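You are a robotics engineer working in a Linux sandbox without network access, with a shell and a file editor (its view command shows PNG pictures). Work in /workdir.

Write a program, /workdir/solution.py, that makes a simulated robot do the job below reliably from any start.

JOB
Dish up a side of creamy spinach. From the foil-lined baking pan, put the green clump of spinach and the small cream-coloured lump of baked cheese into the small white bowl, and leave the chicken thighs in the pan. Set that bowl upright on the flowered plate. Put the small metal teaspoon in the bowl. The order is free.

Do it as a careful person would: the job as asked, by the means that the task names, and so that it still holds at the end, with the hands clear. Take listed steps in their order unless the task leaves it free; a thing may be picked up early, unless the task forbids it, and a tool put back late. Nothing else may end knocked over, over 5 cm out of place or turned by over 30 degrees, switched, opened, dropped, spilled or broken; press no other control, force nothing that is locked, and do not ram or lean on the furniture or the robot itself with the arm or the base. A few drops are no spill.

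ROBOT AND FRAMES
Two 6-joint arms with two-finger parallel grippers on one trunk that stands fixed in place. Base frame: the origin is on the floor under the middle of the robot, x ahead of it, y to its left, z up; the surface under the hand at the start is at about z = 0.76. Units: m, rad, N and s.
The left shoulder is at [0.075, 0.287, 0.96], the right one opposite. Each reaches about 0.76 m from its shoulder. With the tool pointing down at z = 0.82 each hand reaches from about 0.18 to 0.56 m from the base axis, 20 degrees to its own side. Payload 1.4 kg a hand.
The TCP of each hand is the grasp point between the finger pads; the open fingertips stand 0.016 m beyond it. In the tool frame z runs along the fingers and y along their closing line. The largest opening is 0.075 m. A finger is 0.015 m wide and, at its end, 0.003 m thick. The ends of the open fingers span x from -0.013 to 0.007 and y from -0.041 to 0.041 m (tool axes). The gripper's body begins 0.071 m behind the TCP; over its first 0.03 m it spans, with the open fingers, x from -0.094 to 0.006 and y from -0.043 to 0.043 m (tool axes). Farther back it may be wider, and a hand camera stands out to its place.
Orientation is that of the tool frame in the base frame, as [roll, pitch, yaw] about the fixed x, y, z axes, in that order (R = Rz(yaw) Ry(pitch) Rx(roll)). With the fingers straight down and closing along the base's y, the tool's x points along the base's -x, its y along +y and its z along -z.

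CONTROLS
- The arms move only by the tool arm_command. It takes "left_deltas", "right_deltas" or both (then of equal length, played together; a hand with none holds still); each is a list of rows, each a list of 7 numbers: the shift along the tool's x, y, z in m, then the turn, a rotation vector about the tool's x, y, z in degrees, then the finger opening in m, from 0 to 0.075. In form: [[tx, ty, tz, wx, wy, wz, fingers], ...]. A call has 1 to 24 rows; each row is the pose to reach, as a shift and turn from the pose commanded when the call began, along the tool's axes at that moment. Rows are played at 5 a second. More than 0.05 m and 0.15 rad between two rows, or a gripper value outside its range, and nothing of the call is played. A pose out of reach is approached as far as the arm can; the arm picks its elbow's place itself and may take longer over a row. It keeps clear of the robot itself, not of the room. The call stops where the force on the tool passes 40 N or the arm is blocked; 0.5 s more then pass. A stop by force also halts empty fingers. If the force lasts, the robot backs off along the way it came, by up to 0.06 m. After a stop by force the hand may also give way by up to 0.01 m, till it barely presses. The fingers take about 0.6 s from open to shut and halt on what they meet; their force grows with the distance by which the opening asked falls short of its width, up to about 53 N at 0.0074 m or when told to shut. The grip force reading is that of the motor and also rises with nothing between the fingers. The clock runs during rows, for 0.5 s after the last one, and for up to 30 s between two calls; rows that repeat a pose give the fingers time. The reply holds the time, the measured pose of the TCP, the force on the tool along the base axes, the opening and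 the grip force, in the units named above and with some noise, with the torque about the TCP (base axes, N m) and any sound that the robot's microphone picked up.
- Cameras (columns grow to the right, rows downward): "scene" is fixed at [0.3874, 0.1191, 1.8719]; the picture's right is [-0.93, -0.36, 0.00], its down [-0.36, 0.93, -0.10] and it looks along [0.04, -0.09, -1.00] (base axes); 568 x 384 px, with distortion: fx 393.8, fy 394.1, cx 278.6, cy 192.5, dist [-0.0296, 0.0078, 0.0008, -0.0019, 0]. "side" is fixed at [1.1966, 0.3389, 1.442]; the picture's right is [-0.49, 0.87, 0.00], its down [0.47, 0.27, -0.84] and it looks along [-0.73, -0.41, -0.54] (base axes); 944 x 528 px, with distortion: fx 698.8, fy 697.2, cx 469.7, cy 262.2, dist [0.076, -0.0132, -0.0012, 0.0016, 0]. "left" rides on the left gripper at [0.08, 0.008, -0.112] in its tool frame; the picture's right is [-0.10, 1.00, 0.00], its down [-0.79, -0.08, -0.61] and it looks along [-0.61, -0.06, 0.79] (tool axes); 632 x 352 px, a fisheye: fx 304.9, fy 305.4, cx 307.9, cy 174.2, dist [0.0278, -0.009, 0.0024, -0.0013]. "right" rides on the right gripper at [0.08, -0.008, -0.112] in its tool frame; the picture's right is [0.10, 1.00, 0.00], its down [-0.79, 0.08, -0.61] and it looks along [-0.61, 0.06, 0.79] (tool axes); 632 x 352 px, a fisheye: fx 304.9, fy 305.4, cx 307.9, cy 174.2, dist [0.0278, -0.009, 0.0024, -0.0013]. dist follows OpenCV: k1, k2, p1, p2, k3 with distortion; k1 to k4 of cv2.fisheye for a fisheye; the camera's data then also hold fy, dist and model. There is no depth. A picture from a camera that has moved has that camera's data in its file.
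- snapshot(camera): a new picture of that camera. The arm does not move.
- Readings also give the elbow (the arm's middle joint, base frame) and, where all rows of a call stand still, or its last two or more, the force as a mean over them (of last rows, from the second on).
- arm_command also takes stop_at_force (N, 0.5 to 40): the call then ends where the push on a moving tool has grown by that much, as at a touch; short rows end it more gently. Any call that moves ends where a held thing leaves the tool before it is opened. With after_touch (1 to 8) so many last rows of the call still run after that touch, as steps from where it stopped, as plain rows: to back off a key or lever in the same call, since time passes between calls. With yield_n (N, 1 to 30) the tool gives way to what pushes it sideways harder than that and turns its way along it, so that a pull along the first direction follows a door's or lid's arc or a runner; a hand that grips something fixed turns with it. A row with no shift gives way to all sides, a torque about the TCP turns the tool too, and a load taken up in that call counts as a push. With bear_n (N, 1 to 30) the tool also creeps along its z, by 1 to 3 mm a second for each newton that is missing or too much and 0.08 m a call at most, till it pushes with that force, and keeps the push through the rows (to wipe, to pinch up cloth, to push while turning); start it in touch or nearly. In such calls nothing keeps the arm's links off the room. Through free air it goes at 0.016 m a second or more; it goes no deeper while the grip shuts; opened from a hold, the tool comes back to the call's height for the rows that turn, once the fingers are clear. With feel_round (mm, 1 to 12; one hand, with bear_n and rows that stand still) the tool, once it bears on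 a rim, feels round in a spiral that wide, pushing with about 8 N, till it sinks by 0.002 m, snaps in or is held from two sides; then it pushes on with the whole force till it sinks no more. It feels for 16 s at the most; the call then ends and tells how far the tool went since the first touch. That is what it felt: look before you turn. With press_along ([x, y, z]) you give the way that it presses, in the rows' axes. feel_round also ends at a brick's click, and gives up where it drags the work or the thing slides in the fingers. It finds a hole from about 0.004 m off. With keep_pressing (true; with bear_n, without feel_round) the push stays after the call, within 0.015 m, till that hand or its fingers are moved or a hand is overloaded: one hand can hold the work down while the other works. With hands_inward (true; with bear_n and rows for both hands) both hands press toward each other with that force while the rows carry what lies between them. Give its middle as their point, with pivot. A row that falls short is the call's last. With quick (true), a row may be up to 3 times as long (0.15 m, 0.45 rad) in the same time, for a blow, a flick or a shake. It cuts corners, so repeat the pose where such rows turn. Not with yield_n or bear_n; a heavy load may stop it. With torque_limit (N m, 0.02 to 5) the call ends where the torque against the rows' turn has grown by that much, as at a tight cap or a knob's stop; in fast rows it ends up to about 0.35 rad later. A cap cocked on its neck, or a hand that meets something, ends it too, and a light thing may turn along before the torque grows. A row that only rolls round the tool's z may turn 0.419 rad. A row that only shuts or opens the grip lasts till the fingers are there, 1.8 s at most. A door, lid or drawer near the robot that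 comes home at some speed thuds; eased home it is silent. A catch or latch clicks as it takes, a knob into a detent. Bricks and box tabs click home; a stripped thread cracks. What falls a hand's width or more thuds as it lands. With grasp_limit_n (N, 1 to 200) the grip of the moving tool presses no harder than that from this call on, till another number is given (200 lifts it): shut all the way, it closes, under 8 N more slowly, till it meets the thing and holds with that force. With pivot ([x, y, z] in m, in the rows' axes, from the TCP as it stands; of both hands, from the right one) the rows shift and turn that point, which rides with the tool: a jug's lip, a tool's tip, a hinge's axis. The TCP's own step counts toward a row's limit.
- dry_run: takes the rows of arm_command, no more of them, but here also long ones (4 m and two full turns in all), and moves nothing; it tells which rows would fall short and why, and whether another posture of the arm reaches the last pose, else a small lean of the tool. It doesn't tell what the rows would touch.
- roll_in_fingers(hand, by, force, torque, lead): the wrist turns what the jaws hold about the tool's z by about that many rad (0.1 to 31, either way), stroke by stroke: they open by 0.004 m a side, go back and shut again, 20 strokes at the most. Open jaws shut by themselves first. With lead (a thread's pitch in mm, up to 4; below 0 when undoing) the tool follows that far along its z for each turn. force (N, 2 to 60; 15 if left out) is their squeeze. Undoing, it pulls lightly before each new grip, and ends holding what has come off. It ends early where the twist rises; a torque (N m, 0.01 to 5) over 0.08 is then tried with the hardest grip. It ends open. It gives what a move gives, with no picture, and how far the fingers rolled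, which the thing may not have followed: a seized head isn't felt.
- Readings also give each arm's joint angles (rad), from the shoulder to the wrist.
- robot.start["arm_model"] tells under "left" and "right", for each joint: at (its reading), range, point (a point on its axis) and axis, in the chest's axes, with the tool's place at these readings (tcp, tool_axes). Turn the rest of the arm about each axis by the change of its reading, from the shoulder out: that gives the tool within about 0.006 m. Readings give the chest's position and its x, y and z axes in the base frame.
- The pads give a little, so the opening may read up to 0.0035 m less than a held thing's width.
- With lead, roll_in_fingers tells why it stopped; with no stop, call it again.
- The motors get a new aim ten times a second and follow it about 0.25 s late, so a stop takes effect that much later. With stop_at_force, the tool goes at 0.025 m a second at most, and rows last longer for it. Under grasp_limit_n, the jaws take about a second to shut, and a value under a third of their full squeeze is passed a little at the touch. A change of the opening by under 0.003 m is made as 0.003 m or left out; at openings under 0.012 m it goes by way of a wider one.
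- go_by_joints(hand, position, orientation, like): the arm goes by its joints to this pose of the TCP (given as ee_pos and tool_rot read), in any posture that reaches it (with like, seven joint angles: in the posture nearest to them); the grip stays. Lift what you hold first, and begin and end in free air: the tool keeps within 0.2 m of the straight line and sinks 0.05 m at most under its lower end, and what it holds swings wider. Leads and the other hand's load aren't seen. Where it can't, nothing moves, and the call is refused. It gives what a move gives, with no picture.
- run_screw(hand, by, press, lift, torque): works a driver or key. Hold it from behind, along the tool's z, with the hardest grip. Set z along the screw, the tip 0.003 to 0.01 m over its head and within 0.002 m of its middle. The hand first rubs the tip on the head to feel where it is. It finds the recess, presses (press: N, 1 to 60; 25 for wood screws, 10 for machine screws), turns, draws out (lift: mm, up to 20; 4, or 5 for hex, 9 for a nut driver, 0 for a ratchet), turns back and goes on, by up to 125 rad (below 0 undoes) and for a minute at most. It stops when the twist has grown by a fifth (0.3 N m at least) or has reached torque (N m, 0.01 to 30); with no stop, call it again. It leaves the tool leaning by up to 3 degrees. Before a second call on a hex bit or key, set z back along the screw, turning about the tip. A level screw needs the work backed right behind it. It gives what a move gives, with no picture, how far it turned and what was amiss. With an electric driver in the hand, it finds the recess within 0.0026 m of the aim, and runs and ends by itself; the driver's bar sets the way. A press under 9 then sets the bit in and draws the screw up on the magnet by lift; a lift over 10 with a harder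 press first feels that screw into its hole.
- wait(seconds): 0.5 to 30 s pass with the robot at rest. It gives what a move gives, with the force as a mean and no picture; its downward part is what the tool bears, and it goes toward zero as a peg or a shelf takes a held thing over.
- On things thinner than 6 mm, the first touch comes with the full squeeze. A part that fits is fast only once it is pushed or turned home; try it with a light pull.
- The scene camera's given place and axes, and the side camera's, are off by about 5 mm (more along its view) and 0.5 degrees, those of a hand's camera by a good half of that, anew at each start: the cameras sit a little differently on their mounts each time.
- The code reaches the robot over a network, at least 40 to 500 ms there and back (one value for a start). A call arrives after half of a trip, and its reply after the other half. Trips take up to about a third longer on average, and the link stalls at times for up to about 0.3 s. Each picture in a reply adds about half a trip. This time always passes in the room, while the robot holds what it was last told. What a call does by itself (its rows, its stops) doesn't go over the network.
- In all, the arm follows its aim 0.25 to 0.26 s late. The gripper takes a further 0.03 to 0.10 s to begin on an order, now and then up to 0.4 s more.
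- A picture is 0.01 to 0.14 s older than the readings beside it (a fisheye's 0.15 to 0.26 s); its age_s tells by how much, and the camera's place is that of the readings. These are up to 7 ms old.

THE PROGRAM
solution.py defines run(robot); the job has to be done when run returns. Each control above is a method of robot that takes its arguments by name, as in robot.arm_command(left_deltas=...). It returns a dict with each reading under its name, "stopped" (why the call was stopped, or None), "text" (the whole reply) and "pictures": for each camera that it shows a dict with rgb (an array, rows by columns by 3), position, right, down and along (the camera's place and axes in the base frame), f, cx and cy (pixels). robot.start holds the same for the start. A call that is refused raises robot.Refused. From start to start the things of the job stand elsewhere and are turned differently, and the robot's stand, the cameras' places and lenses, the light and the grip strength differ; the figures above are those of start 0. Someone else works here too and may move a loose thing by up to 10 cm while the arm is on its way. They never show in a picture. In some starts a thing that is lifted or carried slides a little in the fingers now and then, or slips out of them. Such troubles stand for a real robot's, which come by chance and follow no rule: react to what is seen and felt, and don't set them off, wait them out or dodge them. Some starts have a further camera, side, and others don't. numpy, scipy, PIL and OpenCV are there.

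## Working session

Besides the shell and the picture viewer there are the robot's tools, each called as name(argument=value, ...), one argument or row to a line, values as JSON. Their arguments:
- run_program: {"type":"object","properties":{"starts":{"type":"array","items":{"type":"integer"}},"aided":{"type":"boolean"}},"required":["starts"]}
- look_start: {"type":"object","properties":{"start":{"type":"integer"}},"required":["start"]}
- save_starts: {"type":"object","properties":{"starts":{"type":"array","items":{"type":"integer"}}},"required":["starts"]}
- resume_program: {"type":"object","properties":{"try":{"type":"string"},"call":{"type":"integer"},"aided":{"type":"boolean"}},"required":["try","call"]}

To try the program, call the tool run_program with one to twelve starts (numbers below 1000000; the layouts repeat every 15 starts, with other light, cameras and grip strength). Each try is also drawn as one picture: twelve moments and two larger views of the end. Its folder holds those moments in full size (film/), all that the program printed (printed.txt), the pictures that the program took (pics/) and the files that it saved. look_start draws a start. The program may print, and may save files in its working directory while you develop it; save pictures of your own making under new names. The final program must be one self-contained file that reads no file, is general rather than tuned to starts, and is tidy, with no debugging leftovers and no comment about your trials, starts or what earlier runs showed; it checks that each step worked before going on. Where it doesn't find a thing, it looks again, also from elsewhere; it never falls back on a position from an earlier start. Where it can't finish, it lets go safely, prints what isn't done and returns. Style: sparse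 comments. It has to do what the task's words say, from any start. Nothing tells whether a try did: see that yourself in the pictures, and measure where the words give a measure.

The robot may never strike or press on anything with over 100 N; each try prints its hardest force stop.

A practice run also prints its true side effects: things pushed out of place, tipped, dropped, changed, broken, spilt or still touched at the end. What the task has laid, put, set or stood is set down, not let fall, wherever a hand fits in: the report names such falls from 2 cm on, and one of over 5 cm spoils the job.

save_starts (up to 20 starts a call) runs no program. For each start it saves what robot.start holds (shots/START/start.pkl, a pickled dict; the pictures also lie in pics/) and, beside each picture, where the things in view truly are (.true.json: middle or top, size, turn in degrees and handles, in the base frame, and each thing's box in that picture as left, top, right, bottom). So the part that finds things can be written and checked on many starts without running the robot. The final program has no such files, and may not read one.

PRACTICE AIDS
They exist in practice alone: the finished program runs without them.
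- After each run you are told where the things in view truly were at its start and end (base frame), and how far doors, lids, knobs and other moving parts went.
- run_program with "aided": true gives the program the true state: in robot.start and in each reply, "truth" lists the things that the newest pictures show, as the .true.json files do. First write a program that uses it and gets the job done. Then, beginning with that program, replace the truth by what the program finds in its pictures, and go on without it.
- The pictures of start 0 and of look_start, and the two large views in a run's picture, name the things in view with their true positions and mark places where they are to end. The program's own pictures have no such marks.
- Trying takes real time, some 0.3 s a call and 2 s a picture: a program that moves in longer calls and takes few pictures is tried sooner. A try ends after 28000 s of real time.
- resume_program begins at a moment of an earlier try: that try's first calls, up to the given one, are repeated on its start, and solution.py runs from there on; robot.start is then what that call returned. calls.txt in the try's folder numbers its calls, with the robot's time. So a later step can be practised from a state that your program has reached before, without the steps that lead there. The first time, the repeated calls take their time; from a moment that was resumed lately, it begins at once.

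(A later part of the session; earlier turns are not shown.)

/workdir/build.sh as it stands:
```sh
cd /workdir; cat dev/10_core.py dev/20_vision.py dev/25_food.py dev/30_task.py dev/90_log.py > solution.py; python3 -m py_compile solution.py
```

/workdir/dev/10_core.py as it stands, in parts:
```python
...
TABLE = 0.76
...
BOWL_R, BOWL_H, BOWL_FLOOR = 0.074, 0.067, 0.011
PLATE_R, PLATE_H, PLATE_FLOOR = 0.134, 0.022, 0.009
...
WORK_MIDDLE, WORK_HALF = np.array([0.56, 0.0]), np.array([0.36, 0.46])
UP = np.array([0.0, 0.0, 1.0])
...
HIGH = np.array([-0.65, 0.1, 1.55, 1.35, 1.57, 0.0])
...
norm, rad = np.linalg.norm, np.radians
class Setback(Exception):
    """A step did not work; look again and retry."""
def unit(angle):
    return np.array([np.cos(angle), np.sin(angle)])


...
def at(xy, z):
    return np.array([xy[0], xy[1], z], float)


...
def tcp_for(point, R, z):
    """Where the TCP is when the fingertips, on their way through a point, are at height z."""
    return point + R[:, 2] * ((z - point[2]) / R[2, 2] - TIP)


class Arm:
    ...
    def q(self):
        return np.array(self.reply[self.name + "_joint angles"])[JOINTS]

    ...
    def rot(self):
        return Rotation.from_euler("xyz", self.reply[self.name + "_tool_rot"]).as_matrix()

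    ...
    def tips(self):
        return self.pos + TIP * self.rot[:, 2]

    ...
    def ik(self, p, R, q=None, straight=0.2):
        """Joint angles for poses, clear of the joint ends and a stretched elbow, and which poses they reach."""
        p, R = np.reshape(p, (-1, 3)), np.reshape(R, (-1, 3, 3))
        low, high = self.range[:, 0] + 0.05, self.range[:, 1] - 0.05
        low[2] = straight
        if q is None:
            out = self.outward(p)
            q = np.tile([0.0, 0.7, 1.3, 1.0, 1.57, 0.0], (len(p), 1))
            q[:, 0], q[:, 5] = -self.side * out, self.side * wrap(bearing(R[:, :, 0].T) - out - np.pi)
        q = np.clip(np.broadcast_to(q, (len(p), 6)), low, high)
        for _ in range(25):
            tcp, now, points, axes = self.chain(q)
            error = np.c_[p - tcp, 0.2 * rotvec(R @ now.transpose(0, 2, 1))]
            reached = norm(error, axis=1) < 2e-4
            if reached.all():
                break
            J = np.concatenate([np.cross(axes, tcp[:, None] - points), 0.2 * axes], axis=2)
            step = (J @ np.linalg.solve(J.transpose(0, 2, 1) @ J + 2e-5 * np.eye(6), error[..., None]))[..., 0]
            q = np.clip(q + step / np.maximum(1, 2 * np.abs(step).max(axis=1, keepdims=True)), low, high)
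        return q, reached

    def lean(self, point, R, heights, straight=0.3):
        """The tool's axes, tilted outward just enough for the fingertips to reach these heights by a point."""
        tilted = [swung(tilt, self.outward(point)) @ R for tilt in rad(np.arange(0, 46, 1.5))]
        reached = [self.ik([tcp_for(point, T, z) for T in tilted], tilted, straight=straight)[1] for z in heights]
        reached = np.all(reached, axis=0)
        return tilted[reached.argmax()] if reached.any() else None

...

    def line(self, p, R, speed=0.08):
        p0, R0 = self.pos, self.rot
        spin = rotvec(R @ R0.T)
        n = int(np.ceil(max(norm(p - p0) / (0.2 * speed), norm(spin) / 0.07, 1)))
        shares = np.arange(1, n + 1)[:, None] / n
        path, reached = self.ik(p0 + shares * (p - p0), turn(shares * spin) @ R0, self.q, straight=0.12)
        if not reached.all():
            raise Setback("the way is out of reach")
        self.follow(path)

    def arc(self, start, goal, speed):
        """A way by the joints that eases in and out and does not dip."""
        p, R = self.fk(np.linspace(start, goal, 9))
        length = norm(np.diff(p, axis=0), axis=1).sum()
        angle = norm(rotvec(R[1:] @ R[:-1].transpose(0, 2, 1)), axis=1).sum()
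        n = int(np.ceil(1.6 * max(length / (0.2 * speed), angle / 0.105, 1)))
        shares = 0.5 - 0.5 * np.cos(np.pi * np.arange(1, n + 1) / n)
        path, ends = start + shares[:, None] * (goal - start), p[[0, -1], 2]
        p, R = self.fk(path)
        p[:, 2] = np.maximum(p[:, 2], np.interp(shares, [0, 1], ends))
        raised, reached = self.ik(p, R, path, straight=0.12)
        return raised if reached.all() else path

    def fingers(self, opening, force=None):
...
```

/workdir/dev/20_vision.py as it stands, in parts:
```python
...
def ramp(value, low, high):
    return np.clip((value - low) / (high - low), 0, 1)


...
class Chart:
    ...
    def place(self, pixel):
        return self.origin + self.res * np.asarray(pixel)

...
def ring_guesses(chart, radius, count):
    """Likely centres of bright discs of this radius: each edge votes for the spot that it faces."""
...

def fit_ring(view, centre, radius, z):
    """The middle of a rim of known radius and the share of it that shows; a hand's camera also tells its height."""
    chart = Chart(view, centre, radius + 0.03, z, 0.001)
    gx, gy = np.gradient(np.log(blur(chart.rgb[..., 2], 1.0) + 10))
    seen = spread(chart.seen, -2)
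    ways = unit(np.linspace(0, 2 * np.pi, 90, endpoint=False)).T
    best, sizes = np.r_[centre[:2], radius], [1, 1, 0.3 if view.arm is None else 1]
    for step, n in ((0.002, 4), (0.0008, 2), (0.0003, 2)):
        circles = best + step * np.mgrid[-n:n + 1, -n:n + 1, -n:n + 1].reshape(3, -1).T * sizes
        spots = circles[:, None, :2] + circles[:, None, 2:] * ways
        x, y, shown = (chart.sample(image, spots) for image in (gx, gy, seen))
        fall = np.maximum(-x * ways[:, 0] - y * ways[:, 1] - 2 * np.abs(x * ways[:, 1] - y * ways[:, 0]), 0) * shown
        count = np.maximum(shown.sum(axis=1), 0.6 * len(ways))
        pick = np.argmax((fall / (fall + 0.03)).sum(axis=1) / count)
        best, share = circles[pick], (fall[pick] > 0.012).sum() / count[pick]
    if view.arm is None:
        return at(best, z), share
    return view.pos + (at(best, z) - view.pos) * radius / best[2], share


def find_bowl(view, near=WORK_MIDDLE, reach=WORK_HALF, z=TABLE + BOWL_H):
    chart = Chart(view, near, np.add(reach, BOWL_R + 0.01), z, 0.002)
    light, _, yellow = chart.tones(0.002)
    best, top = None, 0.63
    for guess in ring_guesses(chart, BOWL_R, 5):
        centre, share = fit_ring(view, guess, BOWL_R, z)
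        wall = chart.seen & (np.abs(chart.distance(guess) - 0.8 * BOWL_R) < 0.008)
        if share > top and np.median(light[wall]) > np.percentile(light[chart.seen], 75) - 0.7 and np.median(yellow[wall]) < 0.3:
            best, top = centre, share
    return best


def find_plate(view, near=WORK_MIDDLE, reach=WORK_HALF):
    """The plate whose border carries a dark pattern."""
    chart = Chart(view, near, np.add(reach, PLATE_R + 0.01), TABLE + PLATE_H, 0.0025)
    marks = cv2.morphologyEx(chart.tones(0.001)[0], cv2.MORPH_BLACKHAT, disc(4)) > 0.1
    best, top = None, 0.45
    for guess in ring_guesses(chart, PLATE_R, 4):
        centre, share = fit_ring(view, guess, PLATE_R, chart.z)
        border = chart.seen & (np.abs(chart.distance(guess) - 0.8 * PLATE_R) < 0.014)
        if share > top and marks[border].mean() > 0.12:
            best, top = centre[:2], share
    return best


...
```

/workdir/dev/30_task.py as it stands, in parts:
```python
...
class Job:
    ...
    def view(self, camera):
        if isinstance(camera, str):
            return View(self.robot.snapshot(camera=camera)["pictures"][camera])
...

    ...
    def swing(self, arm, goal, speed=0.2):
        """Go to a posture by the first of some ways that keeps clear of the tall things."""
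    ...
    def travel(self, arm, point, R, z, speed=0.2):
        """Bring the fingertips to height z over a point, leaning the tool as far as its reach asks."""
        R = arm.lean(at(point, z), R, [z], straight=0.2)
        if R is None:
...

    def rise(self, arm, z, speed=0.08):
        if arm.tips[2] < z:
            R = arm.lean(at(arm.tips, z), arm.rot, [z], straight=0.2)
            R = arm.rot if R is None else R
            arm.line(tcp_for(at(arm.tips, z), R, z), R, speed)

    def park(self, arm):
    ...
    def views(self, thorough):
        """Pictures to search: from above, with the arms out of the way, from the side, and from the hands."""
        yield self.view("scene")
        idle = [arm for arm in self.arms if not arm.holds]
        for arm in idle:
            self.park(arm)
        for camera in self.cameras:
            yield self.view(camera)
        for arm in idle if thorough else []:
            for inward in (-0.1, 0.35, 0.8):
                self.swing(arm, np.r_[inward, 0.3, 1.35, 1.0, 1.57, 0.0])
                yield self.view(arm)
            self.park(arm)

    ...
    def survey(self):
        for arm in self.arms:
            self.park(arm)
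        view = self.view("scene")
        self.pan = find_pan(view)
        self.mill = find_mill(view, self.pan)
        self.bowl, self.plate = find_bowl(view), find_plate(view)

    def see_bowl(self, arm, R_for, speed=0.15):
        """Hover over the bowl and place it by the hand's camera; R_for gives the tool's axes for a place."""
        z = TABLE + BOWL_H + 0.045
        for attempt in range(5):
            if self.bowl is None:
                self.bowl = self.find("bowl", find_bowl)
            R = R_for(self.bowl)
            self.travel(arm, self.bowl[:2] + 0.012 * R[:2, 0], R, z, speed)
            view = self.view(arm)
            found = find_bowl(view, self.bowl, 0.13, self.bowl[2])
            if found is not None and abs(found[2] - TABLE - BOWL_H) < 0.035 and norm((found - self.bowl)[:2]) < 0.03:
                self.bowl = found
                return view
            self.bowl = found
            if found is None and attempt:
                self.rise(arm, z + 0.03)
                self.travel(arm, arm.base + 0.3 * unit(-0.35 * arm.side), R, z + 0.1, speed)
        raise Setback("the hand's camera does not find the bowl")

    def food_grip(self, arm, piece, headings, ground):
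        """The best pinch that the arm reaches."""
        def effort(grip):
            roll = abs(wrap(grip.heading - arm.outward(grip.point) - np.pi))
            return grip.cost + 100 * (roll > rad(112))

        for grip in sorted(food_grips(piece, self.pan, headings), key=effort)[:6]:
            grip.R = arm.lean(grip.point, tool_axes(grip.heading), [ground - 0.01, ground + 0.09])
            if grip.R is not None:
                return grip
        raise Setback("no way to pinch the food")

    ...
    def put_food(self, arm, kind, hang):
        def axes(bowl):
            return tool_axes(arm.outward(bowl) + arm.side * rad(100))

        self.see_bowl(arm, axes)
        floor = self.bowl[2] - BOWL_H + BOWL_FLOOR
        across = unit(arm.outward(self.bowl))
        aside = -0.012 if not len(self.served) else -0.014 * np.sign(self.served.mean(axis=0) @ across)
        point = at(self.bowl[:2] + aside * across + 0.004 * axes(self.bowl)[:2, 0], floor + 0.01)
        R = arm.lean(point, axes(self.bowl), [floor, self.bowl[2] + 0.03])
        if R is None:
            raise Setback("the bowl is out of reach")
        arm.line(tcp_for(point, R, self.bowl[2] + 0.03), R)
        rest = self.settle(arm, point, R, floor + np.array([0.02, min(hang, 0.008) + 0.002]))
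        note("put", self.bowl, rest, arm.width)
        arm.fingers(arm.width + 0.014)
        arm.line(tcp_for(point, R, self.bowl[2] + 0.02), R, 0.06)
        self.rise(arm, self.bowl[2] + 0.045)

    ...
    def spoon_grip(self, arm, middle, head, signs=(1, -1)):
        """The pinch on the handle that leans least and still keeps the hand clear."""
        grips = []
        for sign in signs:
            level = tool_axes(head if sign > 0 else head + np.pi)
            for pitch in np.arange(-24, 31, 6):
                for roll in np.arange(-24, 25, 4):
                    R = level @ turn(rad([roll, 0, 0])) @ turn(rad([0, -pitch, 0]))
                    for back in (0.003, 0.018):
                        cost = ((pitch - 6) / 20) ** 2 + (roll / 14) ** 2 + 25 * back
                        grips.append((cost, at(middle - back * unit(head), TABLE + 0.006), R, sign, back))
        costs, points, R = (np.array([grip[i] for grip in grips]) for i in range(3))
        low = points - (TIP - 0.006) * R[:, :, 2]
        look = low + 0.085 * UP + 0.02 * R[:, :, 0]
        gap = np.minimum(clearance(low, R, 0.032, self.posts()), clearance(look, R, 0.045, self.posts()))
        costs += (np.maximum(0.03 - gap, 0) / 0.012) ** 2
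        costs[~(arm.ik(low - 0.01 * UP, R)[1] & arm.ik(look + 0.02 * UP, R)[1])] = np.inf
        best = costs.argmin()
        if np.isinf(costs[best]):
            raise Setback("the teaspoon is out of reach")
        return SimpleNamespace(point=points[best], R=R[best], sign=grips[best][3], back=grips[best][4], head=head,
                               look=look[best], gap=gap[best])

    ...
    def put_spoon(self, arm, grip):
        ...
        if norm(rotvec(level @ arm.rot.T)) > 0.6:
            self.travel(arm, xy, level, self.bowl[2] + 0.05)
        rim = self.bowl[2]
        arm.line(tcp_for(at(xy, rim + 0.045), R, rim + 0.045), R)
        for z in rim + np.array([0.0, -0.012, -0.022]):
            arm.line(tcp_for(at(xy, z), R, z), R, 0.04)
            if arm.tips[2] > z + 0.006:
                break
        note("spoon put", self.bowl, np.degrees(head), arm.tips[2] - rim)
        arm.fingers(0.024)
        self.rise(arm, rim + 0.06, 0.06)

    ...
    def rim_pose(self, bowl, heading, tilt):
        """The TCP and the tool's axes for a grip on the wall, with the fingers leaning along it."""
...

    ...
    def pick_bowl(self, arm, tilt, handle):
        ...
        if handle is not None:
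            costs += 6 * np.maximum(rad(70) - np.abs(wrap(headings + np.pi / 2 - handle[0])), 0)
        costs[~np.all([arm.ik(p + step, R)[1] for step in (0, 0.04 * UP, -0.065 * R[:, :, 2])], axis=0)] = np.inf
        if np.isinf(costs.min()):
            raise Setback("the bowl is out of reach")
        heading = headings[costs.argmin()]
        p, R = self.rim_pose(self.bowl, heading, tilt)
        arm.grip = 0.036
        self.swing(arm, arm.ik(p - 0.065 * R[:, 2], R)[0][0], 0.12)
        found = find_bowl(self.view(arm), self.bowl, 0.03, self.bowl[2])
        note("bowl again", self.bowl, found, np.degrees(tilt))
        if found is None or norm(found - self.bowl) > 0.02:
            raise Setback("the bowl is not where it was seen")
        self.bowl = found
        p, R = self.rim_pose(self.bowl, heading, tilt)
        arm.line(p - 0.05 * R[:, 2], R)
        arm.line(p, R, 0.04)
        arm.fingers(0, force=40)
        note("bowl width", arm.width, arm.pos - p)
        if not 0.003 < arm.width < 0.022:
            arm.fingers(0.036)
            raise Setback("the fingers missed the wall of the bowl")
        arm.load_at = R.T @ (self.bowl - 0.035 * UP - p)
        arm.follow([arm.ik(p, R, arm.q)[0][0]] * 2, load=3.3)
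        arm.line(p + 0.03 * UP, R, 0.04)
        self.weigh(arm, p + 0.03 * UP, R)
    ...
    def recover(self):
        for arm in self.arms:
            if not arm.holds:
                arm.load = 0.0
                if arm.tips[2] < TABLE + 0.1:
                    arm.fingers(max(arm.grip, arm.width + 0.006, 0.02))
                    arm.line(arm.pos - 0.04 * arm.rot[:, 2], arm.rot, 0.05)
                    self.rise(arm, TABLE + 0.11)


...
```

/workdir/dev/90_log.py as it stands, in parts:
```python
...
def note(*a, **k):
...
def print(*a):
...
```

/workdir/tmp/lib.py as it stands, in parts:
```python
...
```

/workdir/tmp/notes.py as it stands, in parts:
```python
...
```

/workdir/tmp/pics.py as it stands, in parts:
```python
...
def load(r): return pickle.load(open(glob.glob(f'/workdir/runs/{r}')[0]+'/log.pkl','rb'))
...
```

View /workdir/tmp/v.png

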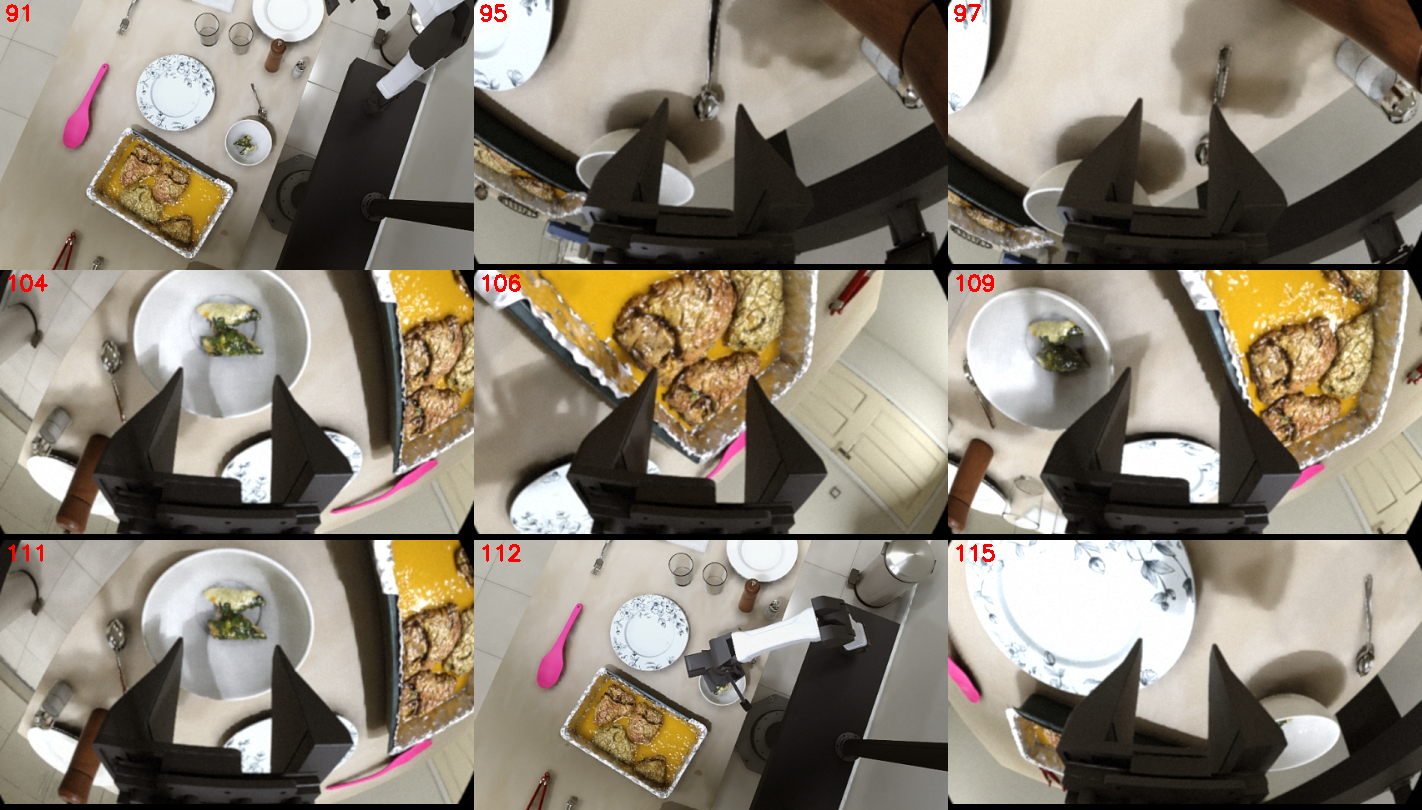

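```bash
cd /workdir; python3 - <<'E'
import sys; sys.path.insert(0,'/workdir/tmp')
from pics import *
A={}
for r in('006*','005*'):
  L=load(r)
  for e in L['log']:
    for t in e['rep'].get('truth',[]): A.setdefault(t['name'],t)
for n,t in A.items(): print(n,t['centre'],t.get('size'),t.get('foot_top_z'),t.get('top_z'))
E
python3 - <<'E'
s=open('/workdir/dev/20_vision.py').read()
s=s.replace("def fit_ring(view, centre, radius, z):","def fit_ring(view, centre, radius, z, edge=0.03):")
s=s.replace("(fall[pick] > 0.012).sum()","(fall[pick] > edge).sum()")
s=s.replace("best, top = None, 0.63\n","best, top = None, 0.62\n").replace("ring_guesses(chart, BOWL_R, 5)","ring_guesses(chart, BOWL_R, 3)")
s=s.replace("fit_ring(view, guess, PLATE_R, chart.z)","fit_ring(view, guess, PLATE_R, chart.z, 0.012)")
s=s.replace("def find_bowl(view, near=WORK_MIDDLE, reach=WORK_HALF, z=TABLE + BOWL_H):","def find_bowl(view, near=WORK_MIDDLE, reach=WORK_HALF, z=TABLE + BOWL_H, edge=0.03):")
s=s.replace("fit_ring(view, guess, BOWL_R, z)","fit_ring(view, guess, BOWL_R, z, edge)")
open('/workdir/dev/20_vision.py','w').write(s)

s=open('/workdir/dev/30_task.py').read()
def rep(a,b):
    global s
    assert s.count(a)==1,(s.count(a),a)
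    s=s.replace(a,b)
rep('''        """Pictures to search: from above, with the arms out of the way, from the side, and from the hands."""
        yield self.view("scene")
        idle''','''        """Pictures to search, with free arms out of the way: from above, from the side, and from the hands."""
        idle''')
rep('''        for camera in self.cameras:
            yield self.view(camera)
''','''        for camera in self.cameras + ["scene"]:
            yield self.view(camera)
''')
rep('''            found = find_bowl(view, self.bowl, 0.13, self.bowl[2])
            if found is not None and abs(found[2] - TABLE - BOWL_H) < 0.035 and norm((found - self.bowl)[:2]) < 0.03:
                self.bowl = found
                return view
            self.bowl = found
            if found is None and attempt:
                self.rise(arm, z + 0.03)
                self.travel(arm, arm.base + 0.3 * unit(-0.35 * arm.side), R, z + 0.1, speed)
''','''            last, self.bowl = self.bowl, find_bowl(view, self.bowl, 0.12, self.bowl[2])
            note("bowl", last, self.bowl)
            if self.bowl is not None and norm((self.bowl - last)[:2]) < 0.03:
                return view
            if self.bowl is None and arm.holds:
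                self.swing(arm, np.r_[0.0, HIGH[1:5], arm.q[5]], speed)
''')
rep('''        note("put", self.bowl, rest, arm.width)
''','''        note("put", self.bowl, rest, arm.width)
        self.confirm_bowl(arm)
''')
rep('''    def food_grip(self''','''    def confirm_bowl(self, arm, least=0.3):
        """Make sure that the bowl has not been moved since it was last seen."""
        found, share = fit_ring(self.view(arm), self.bowl, BOWL_R, self.bowl[2])
        note("confirm", (found - self.bowl), share)
        if share < least:
            raise Setback("the bowl is not where it was seen")
        return found

    def food_grip(self''')
rep('''        note("spoon put", self.bowl, np.degrees(head), arm.tips[2] - rim)
''','''        note("spoon put", self.bowl, np.degrees(head), arm.tips[2] - rim)
        self.confirm_bowl(arm, 0)
''')
rep('''        costs[~(arm.ik(low - 0.01 * UP, R)[1] & arm.ik(look + 0.02 * UP, R)[1])] = np.inf
''','''        q, reached = arm.ik(low - 0.01 * UP, R)
        costs += 3 * ramp(np.abs(q[:, 5]), 1.75, 2.0)
        costs[~(reached & arm.ik(look + 0.02 * UP, R)[1])] = np.inf
''')
rep('''        self.swing(arm, arm.ik(p - 0.065 * R[:, 2], R)[0][0], 0.12)
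        found = find_bowl(self.view(arm), self.bowl, 0.03, self.bowl[2])
        note("bowl again", self.bowl, found, np.degrees(tilt))
        if found is None or norm(found - self.bowl) > 0.02:
            raise Setback("the bowl is not where it was seen")
        self.bowl = found
        p, R = self.rim_pose(self.bowl, heading, tilt)
        arm.line(p - 0.05 * R[:, 2], R)
        arm.line(p, R, 0.04)
''','''        self.swing(arm, arm.ik(p - 0.065 * R[:, 2], R)[0][0], 0.12)
        for back in (0.045, 0.0):
            self.bowl = self.confirm_bowl(arm, 0.5)
            p, R = self.rim_pose(self.bowl, heading, tilt)
            arm.line(p - back * R[:, 2], R, 0.04)
''')
rep('''                    arm.fingers(max(arm.grip, arm.width + 0.006, 0.02))
                    arm.line(arm.pos - 0.04 * arm.rot[:, 2], arm.rot, 0.05)
                    self.rise(arm, TABLE + 0.11)
''','''                    arm.fingers(max(arm.grip, 0.02))
            self.rise(arm, TABLE + 0.11, 0.05)
''')
rep('''            R = arm.lean(at(arm.tips, z), arm.rot, [z], straight=0.2)
            R = arm.rot if R is None else R
            arm.line(tcp_for(at(arm.tips, z), R, z), R, speed)
''','''            R = arm.lean(at(arm.tips, z), arm.rot, [z], straight=0.2)
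            R = arm.rot if R is None else R
            arm.line(tcp_for(at(arm.tips, z), R, z), R, speed, strict=False)
''')
rep('''        self.bowl, self.plate = find_bowl(view), find_plate(view)
        note("end"''','''        self.bowl, self.plate = find_bowl(view, place, 0.1, place[2], 0.015), find_plate(view)
        note("end"''')
open('/workdir/dev/30_task.py','w').write(s)
s=open('/workdir/dev/10_core.py').read()
rep("def line(self, p, R, speed=0.08):","def line(self, p, R, speed=0.08, strict=True):")
rep("""        if not reached.all():
            raise Setback("the way is out of reach")""","""        if strict and not reached.all():
            raise Setback("the way is out of reach")""")
rep("""        low[2] = straight
""","""        low[2] = straight
        if q is not None:
            low, high = low - 0.03, high + 0.03
""")
s=s.replace(", self.q, straight=0.12)",", self.q, straight=0.15)").replace("path, straight=0.12)","path, straight=0.15)")
open('/workdir/dev/10_core.py','w').write(s)
E
sh build.sh
```

```text
lump of baked cheese with spinach [0.491, 0.197, 0.769] None None 0.777
small bowl [0.39, -0.05, 0.794] [0.15, 0.148, 0.068] [0.76, 0.828] None
spinach clump [0.556, 0.259, 0.772] None None 0.785
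flowered plate [0.683, -0.128, 0.771] [0.268, 0.268, 0.023] [0.76, 0.783] None
teaspoon [0.41, -0.205, 0.767] [0.14, 0.029, 0.014] [0.76, 0.774] None
salt shaker [0.32, -0.35, 0.804] [0.042, 0.042, 0.088] [0.76, 0.848] None
pepper mill [0.41, -0.345, 0.85] [0.056, 0.056, 0.18] [0.76, 0.94] None
baked chicken thigh [0.5, 0.295, 0.776] None None 0.793
foil-lined baking pan [0.598, 0.201, 0.788] [0.406, 0.26, 0.056] [0.76, 0.816] None
lid [0.36, 0.51, 0.821] [0.2, 0.14, 0.017] [0.813, 0.83] None
food box [0.36, 0.51, 0.791] [0.192, 0.132, 0.063] [0.76, 0.823] None
water jug [0.365, 0.715, 0.865] [0.175, 0.119, 0.21] [0.76, 0.97] None
trivet [0.555, 0.685, 0.769] [0.18, 0.18, 0.018] [0.76, 0.778] None
dinner plate [0.43, -0.55, 0.779] [0.25, 0.246, 0.025] [0.766, 0.791] None
tumbler [0.54, -0.37, 0.806] [0.08, 0.078, 0.092] [0.76, 0.852] None
sauce ladle [0.708, 0.58, 0.79] [0.201, 0.056, 0.059] [0.76, 0.819] None
tongs [0.797, 0.576, 0.775] [0.269, 0.045, 0.03] [0.76, 0.79] None
pink serving spoon [0.95, 0.02, 0.772] [0.318, 0.076, 0.027] [0.758, 0.787] None
```

run_program(
  starts=[0,7,11],
  aided=true,
)

```text
start 0: the program ran to its end; ended at 243 s after 118 calls; force stops 0; side effects: none; picture: runs/007_start0/film.png
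truly, at the start (base frame, m): lump of baked cheese with spinach middle [0.491, 0.197, 0.769]; small bowl middle [0.39, -0.05, 0.794], turned 90.0 degrees; spinach clump middle [0.556, 0.259, 0.772]; flowered plate middle [0.683, -0.128, 0.771], turned 10.0 degrees; teaspoon middle [0.41, -0.205, 0.767], turned 129.0 degrees; salt shaker middle [0.32, -0.35, 0.804], turned 90.0 degrees; pepper mill middle [0.41, -0.345, 0.85], turned 90.0 degrees; baked chicken thigh middle [0.5, 0.295, 0.776]; baked chicken thigh middle [0.582, 0.171, 0.776]; foil-lined baking pan middle [0.598, 0.201, 0.788], turned -10.0 degrees
truly, at the end (base frame, m): lump of baked cheese with spinach middle [0.697, -0.124, 0.78]; small bowl middle [0.693, -0.138, 0.8], turned 62.0 degrees; spinach clump middle [0.702, -0.153, 0.783]; flowered plate middle [0.683, -0.128, 0.771], turned 10.0 degrees; teaspoon middle [0.459, -0.19, 0.767], turned 130.0 degrees; lid middle [0.36, 0.51, 0.821], turned 94.0 degrees; food box middle [0.36, 0.51, 0.791], turned 94.0 degrees; salt shaker middle [0.32, -0.35, 0.804], turned 90.0 degrees; pepper mill middle [0.41, -0.345, 0.85], turned 90.0 degrees; dinner plate middle [0.43, -0.55, 0.779], turned 90.0 degrees; dinner plate middle [0.43, -0.55, 0.772], turned 90.0 degrees; tumbler middle [0.54, -0.37, 0.806], turned 90.0 degrees; baked chicken thigh middle [0.5, 0.295, 0.776]; trivet middle [0.555, 0.685, 0.769], turned 90.0 degrees; tumbler middle [0.655, -0.36, 0.806], turned 90.0 degrees
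[73] Setback: the teaspoon is not where it was seen
[86] Setback: the teaspoon is not where it was seen

start 7: the program crashed; ended at 52 s after 32 calls; force stops 3, the hardest at 40 N; side effects: curd is still touched; picture: runs/007_start7/film.png
truly, at the start (base frame, m): lump of baked cheese with spinach middle [0.541, 0.147, 0.769]; small bowl middle [0.44, -0.1, 0.794], turned 90.0 degrees; spinach clump middle [0.606, 0.21, 0.772]; flowered plate middle [0.769, -0.17, 0.771], turned -175.0 degrees; teaspoon middle [0.428, -0.229, 0.767], turned 157.0 degrees; salt shaker middle [0.37, -0.4, 0.804], turned 90.0 degrees; pepper mill middle [0.46, -0.395, 0.85], turned 90.0 degrees; baked chicken thigh middle [0.55, 0.245, 0.776]; lid middle [0.41, 0.46, 0.821], turned 94.0 degrees; food box middle [0.41, 0.46, 0.791], turned 94.0 degrees; baked chicken thigh middle [0.632, 0.121, 0.776]
truly, at the end (base frame, m): lump of baked cheese with spinach middle [0.461, -0.075, 0.841]; small bowl middle [0.44, -0.1, 0.794], turned 90.0 degrees; spinach clump middle [0.606, 0.209, 0.772]; flowered plate middle [0.769, -0.17, 0.771], turned -175.0 degrees; teaspoon middle [0.428, -0.229, 0.767], turned 157.0 degrees; salt shaker middle [0.37, -0.4, 0.804], turned 90.0 degrees; pepper mill middle [0.46, -0.395, 0.85], turned 90.0 degrees; baked chicken thigh middle [0.632, 0.121, 0.776]; foil-lined baking pan middle [0.648, 0.152, 0.788], turned -10.0 degrees; dinner plate middle [0.48, -0.6, 0.779], turned 90.0 degrees; dinner plate middle [0.48, -0.6, 0.772], turned 90.0 degrees; baked chicken thigh middle [0.55, 0.245, 0.776]; baked chicken thigh middle [0.75, 0.096, 0.776]; tumbler middle [0.59, -0.42, 0.806], turned 90.0 degrees; baked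 chicken thigh middle [0.697, 0.209, 0.775]; tumbler middle [0.705, -0.41, 0.806], turned 90.0 degrees

    self.put_food(arm, kind, self.hang)
    ~~~~~~~~~~~~~^^^^^^^^^^^^^^^^^^^^^^
  File "solution.py", line 840, in put_food
    self.see_bowl(arm, axes)
    ~~~~~~~~~~~~~^^^^^^^^^^^
  File "solution.py", line 752, in see_bowl
    self.travel(arm, self.bowl[:2] + 0.012 * R[:2, 0], R, z, speed)
    ~~~~~~~~~~~^^^^^^^^^^^^^^^^^^^^^^^^^^^^^^^^^^^^^^^^^^^^^^^^^^^^
  File "solution.py", line 697, in travel
    self.swing(arm, arm.ik(tcp_for(at(point, z), R, z), R)[0][0], speed)
    ~~~~~~~~~~^^^^^^^^^^^^^^^^^^^^^^^^^^^^^^^^^^^^^^^^^^^^^^^^^^^^^^^^^^
  File "solution.py", line 690, in swing
    arm.follow(best)
    ~~~~~~~~~~^^^^^^
  File "solution.py", line 194, in follow
    self.play(path + lead + loads[:, None] * self.sag(path))
    ~~~~~~~~~^^^^^^^^^^^^^^^^^^^^^^^^^^^^^^^^^^^^^^^^^^^^^^^
  File "solution.py", line 185, in play
    raise Setback(f"the {self.name} arm was stopped: {self.reply['stopped'] or 'out of reach'}")
<run_path>.Setback: the left arm was stopped: stopped in row 5 (left hand): the force on the tool passed its limit at 40 N (the readings are from after the stop); the commanded pose is now the measured one

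During handling of the above exception, another exception occurred:

Traceback (most recent call last):
  File "solution.py", line 1148, in run
    _run(_spy)
    ~~~~^^^^^^
  File "solution.py", line 1118, in run
    job.recover()
    ~~~~~~~~~~~^^
  File "solution.py", line 1101, in recover
    self.rise(arm, TABLE + 0.11, 0.05)
    ~~~~~~~~~^^^^^^^^^^^^^^^^^^^^^^^^^
  File "solution.py", line 703, in rise
    arm.line(tcp_for(at(arm.tips, z), R, z), R, speed, strict=False)
    ~~~~~~~~^^^^^^^^^^^^^^^^^^^^^^^^^^^^^^^^^^^^^^^^^^^^^^^^^^^^^^^^
  File "solution.py", line 204, in line
    self.follow(path)
    ~~~~~~~~~~~^^^^^^
  File "solution.py", line 194, in follow
    self.play(path + lead + loads[:, None] * self.sag(path))
    ~~~~~~~~~^^^^^^^^^^^^^^^^^^^^^^^^^^^^^^^^^^^^^^^^^^^^^^^
  File "solution.py", line 185, in play
    raise Setback(f"the {self.name} arm was stopped: {self.reply['stopped'] or 'out of reach'}")
<run_path>.Setback: the left arm was stopped: stopped in row 6 (left hand): the force on the tool passed its limit at 40 N (the readings are from after the stop); the commanded pose is now the measured one

start 11: the program crashed; ended at 348 s after 178 calls; force stops 0; side effects: teaspoon is still touched; picture: runs/007_start11/film.png
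truly, at the start (base frame, m): lump of baked cheese with spinach middle [0.541, 0.197, 0.769]; small bowl middle [0.383, -0.085, 0.794], turned 178.0 degrees; spinach clump middle [0.606, 0.26, 0.772]; flowered plate middle [0.738, -0.113, 0.771], turned 2.0 degrees; teaspoon middle [0.446, -0.268, 0.767], turned -9.0 degrees; salt shaker middle [0.37, -0.35, 0.804], turned 90.0 degrees; pepper mill middle [0.46, -0.345, 0.85], turned 90.0 degrees; baked chicken thigh middle [0.55, 0.295, 0.776]; tumbler middle [0.59, -0.37, 0.806], turned 90.0 degrees
truly, at the end (base frame, m): lump of baked cheese with spinach middle [0.374, -0.073, 0.774]; small bowl middle [0.383, -0.085, 0.794], turned 178.0 degrees; spinach clump middle [0.395, -0.094, 0.777]; flowered plate middle [0.738, -0.113, 0.771], turned 2.0 degrees; teaspoon middle [0.399, -0.257, 1.001], turned -62.0 degrees; pepper mill middle [0.46, -0.345, 0.85], turned 90.0 degrees; lid middle [0.41, 0.51, 0.821], turned 94.0 degrees; salt shaker middle [0.37, -0.35, 0.804], turned 90.0 degrees; food box middle [0.41, 0.51, 0.791], turned 94.0 degrees; tumbler middle [0.59, -0.37, 0.806], turned 90.0 degrees; water jug middle [0.415, 0.715, 0.865], turned -100.0 degrees; dinner plate middle [0.48, -0.55, 0.779], turned 90.0 degrees; dinner plate middle [0.48, -0.55, 0.772], turned 90.0 degrees; baked chicken thigh middle [0.549, 0.296, 0.776]; tumbler middle [0.705, -0.36, 0.806], turned 90.0 degrees
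[81] Setback: the fingers missed the teaspoon's handle
[117] Setback: the hand's camera does not find the bowl
[137] Setback: the hand's camera does not find the bowl
[157] Setback: the hand's camera does not find the bowl
[177] Setback: the hand's camera does not find the bowl
[177] Not done: the teaspoon is not in the bowl
Traceback (most recent call last):
  File "solution.py", line 1148, in run
    _run(_spy)
    ~~~~^^^^^^
  File "solution.py", line 1114, in run
    step(attempt)
    ~~~~^^^^^^^^^
  File "solution.py", line 1070, in plate_bowl
    place, heading, tilt = self.plate_plan(arm, tilts[tilts > self.tilt - 0.01])
                                                              ^^^^^^^^^
AttributeError: 'Job' object has no attribute 'tilt'
```

```bash
cd /workdir; python3 tmp/notes.py 007 | cut -c1-200; grep -n "" runs/007_start7/calls.txt | tail -12 | cut -c1-220
```

```text
== 007_start0 118 calls 242.8
  11 height cheese 0.7553
  13 grip cheese [0.49  0.201 0.775] 116 0.05133 piece=[0.486 0.202]
  18 rest 0.7637
  21 width 0.0143
  25 bowl [ 0.4   -0.051  0.827] [ 0.39  -0.048  0.833]
  28 put [ 0.39  -0.048  0.833] 0.7786 0.0143
  29 confirm [-0.001  0.    -0.   ] 0.9666
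  34 bowl [ 0.39  -0.048  0.833] [ 0.391 -0.046  0.834]
  34 in bowl 1027
  43 height spinach 0.7593
  45 grip spinach [0.549 0.264 0.776] 90 0.04 piece=[0.552 0.266]
  49 rest 0.777
  52 width 0.019
  56 bowl [ 0.4   -0.051  0.827] [ 0.39  -0.047  0.833]
  59 put [ 0.39  -0.047  0.833] 0.7912 0.0092
  60 confirm [-0.002 -0.001 -0.001] 0.8152
  65 bowl [ 0.39  -0.047  0.833] [ 0.391 -0.046  0.834]
  65 in bowl 2298
  73 spoon None
  73 PRINT Setback: the teaspoon is not where it was seen
  79 bowl [ 0.4   -0.051  0.827] [ 0.387 -0.046  0.832]
  79 handle None
  84 spoon ([ 0.402 -0.199] 2.251 0.8806)
  86 spoon None
  86 PRINT Setback: the teaspoon is not where it was seen
  90 bowl [ 0.4   -0.051  0.827] [ 0.387 -0.046  0.832]
  90 handle (5.445 0.09209)
  96 bowl [ 0.387 -0.046  0.832] [ 0.388 -0.047  0.832]
  96 handle None
  98 confirm [ 0.    -0.    -0.003] 0.8315
  100 confirm [-0.     0.001 -0.001] 0.8586
  103 bowl width 0.0116 [-0.003 -0.003 -0.002]
  105 weigh 3.3 [-0.    -0.001 -0.001] 0.2164
  106 weighed 3.516 [-0.001 -0.001 -0.002]
  108 plate [ 0.695 -0.129] [ 0.694 -0.129] [-0.001  0.002  0.028] 22
  110 down [-0.001  0.002  0.002]
  111 unloaded [-0.008 -0.001 -0.003]
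  118 end [ 0.704 -0.137  0.838] [ 0.695 -0.129]
== 007_start11 178 calls 347.4
  11 height cheese 0.7581
  13 grip cheese [0.54  0.201 0.775] 110 0.04995 piece=[0.538 0.202]
  18 rest 0.7649
  21 width 0.0148
  25 bowl [ 0.373 -0.092  0.827] [ 0.384 -0.081  0.836]
  28 put [ 0.384 -0.081  0.836] 0.7797 0.0144
  29 confirm [ 0.003 -0.    -0.001] 0.992
  34 bowl [ 0.384 -0.081  0.836] [ 0.386 -0.079  0.834]
  34 in bowl 1120
  43 height spinach 0.7617
  45 grip spinach [0.601 0.263 0.777] 90 0.039 piece=[0.603 0.265]
  50 rest 0.7678
  54 width 0.014
  59 bowl [ 0.373 -0.092  0.827] [ 0.385 -0.08   0.836]
  62 put [ 0.385 -0.08   0.836] 0.7863 0.014
  63 confirm [ 0.002 -0.001 -0.001] 0.9667
  68 bowl [ 0.385 -0.08   0.836] [ 0.387 -0.079  0.836]
  68 in bowl 2328
  74 spoon ([ 0.417 -0.267] 6.144 0.7237)
  76 spoon ([ 0.427 -0.269] 6.144 0.6572)
  76 spoon grip [ 0.409 -0.266  0.766] 352 -1 0.02284 [ 0.261 -0.365 -0.894]
  80 spoon width 0.7646 0.0016
  81 PRINT Setback: the fingers missed the teaspoon's handle
  85 bowl [ 0.373 -0.092  0.827] [ 0.377 -0.086  0.826]
  85 handle None
  90 spoon ([ 0.432 -0.266] 0.08727 0.9287)
  92 spoon ([ 0.435 -0.266] 0.03491 0.7135)
  92 spoon grip [ 0.432 -0.267  0.766] 2 -1 0.02067 [ 0.318 -0.251 -0.914]
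  97 spoon width 0.7625 0.0059
  100 bowl [ 0.373 -0.092  0.827] None
  104 bowl [ 0.373 -0.092  0.827] None
  108 bowl [ 0.373 -0.092  0.827] None
  112 bowl [ 0.373 -0.092  0.827] None
  116 bowl [ 0.373 -0.092  0.827] None
  117 PRINT Setback: the hand's camera does not find the bowl
  120 bowl [ 0.373 -0.092  0.827] None
  124 bowl [ 0.373 -0.092  0.827] None
  128 bowl [ 0.373 -0.092  0.827] None
  132 bowl [ 0.373 -0.092  0.827] None
  136 bowl [ 0.373 -0.092  0.827] None
  137 PRINT Setback: the hand's camera does not find the bowl
  140 bowl [ 0.373 -0.092  0.827] None
  144 bowl [ 0.373 -0.092  0.827] None
  148 bowl [ 0.373 -0.092  0.827] None
  152 bowl [ 0.373 -0.092  0.827] None
  156 bowl [ 0.373 -0.092  0.827] None
  157 PRINT Setback: the hand's camera does not find the bowl
  160 bowl [ 0.373 -0.092  0.827] None
  164 bowl [ 0.373 -0.092  0.827] None
  168 bowl [ 0.373 -0.092  0.827] None
  172 bowl [ 0.373 -0.092  0.827] None
  176 bowl [ 0.373 -0.092  0.827] None
  177 PRINT Setback: the hand's camera does not find the bowl
  177 PRINT Not done: the teaspoon is not in the bowl
== 007_start7 32 calls 51.7
  11 height cheese 0.6971
  16 grip cheese [0.545 0.142 0.772] 111 0.05537 piece=[0.541 0.142]
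  21 rest 0.7649
  24 width 0.015
  27 PRINT Setback: the left arm was stopped: stopped in row 14 (left hand): the force on the tool passed its limit at 40 N (the readings are from after the stop); the commanded pose is now the measur
  30 PRINT Setback: the left arm was stopped: stopped in row 5 (left hand): the force on the tool passed its limit at 40 N (the readings are from after the stop); the commanded pose is now the measure
21:21 32.9 s arm_command
22:22 33.0 s snapshot
23:23 36.8 s arm_command
24:24 38.0 s arm_command
25:25 40.0 s arm_command
26:26 42.0 s arm_command
27:27 45.3 s arm_command
28:28 46.2 s go_by_joints
29:29 47.8 s arm_command
30:30 49.2 s arm_command
31:31 50.1 s go_by_joints
32:32 51.7 s arm_command
```

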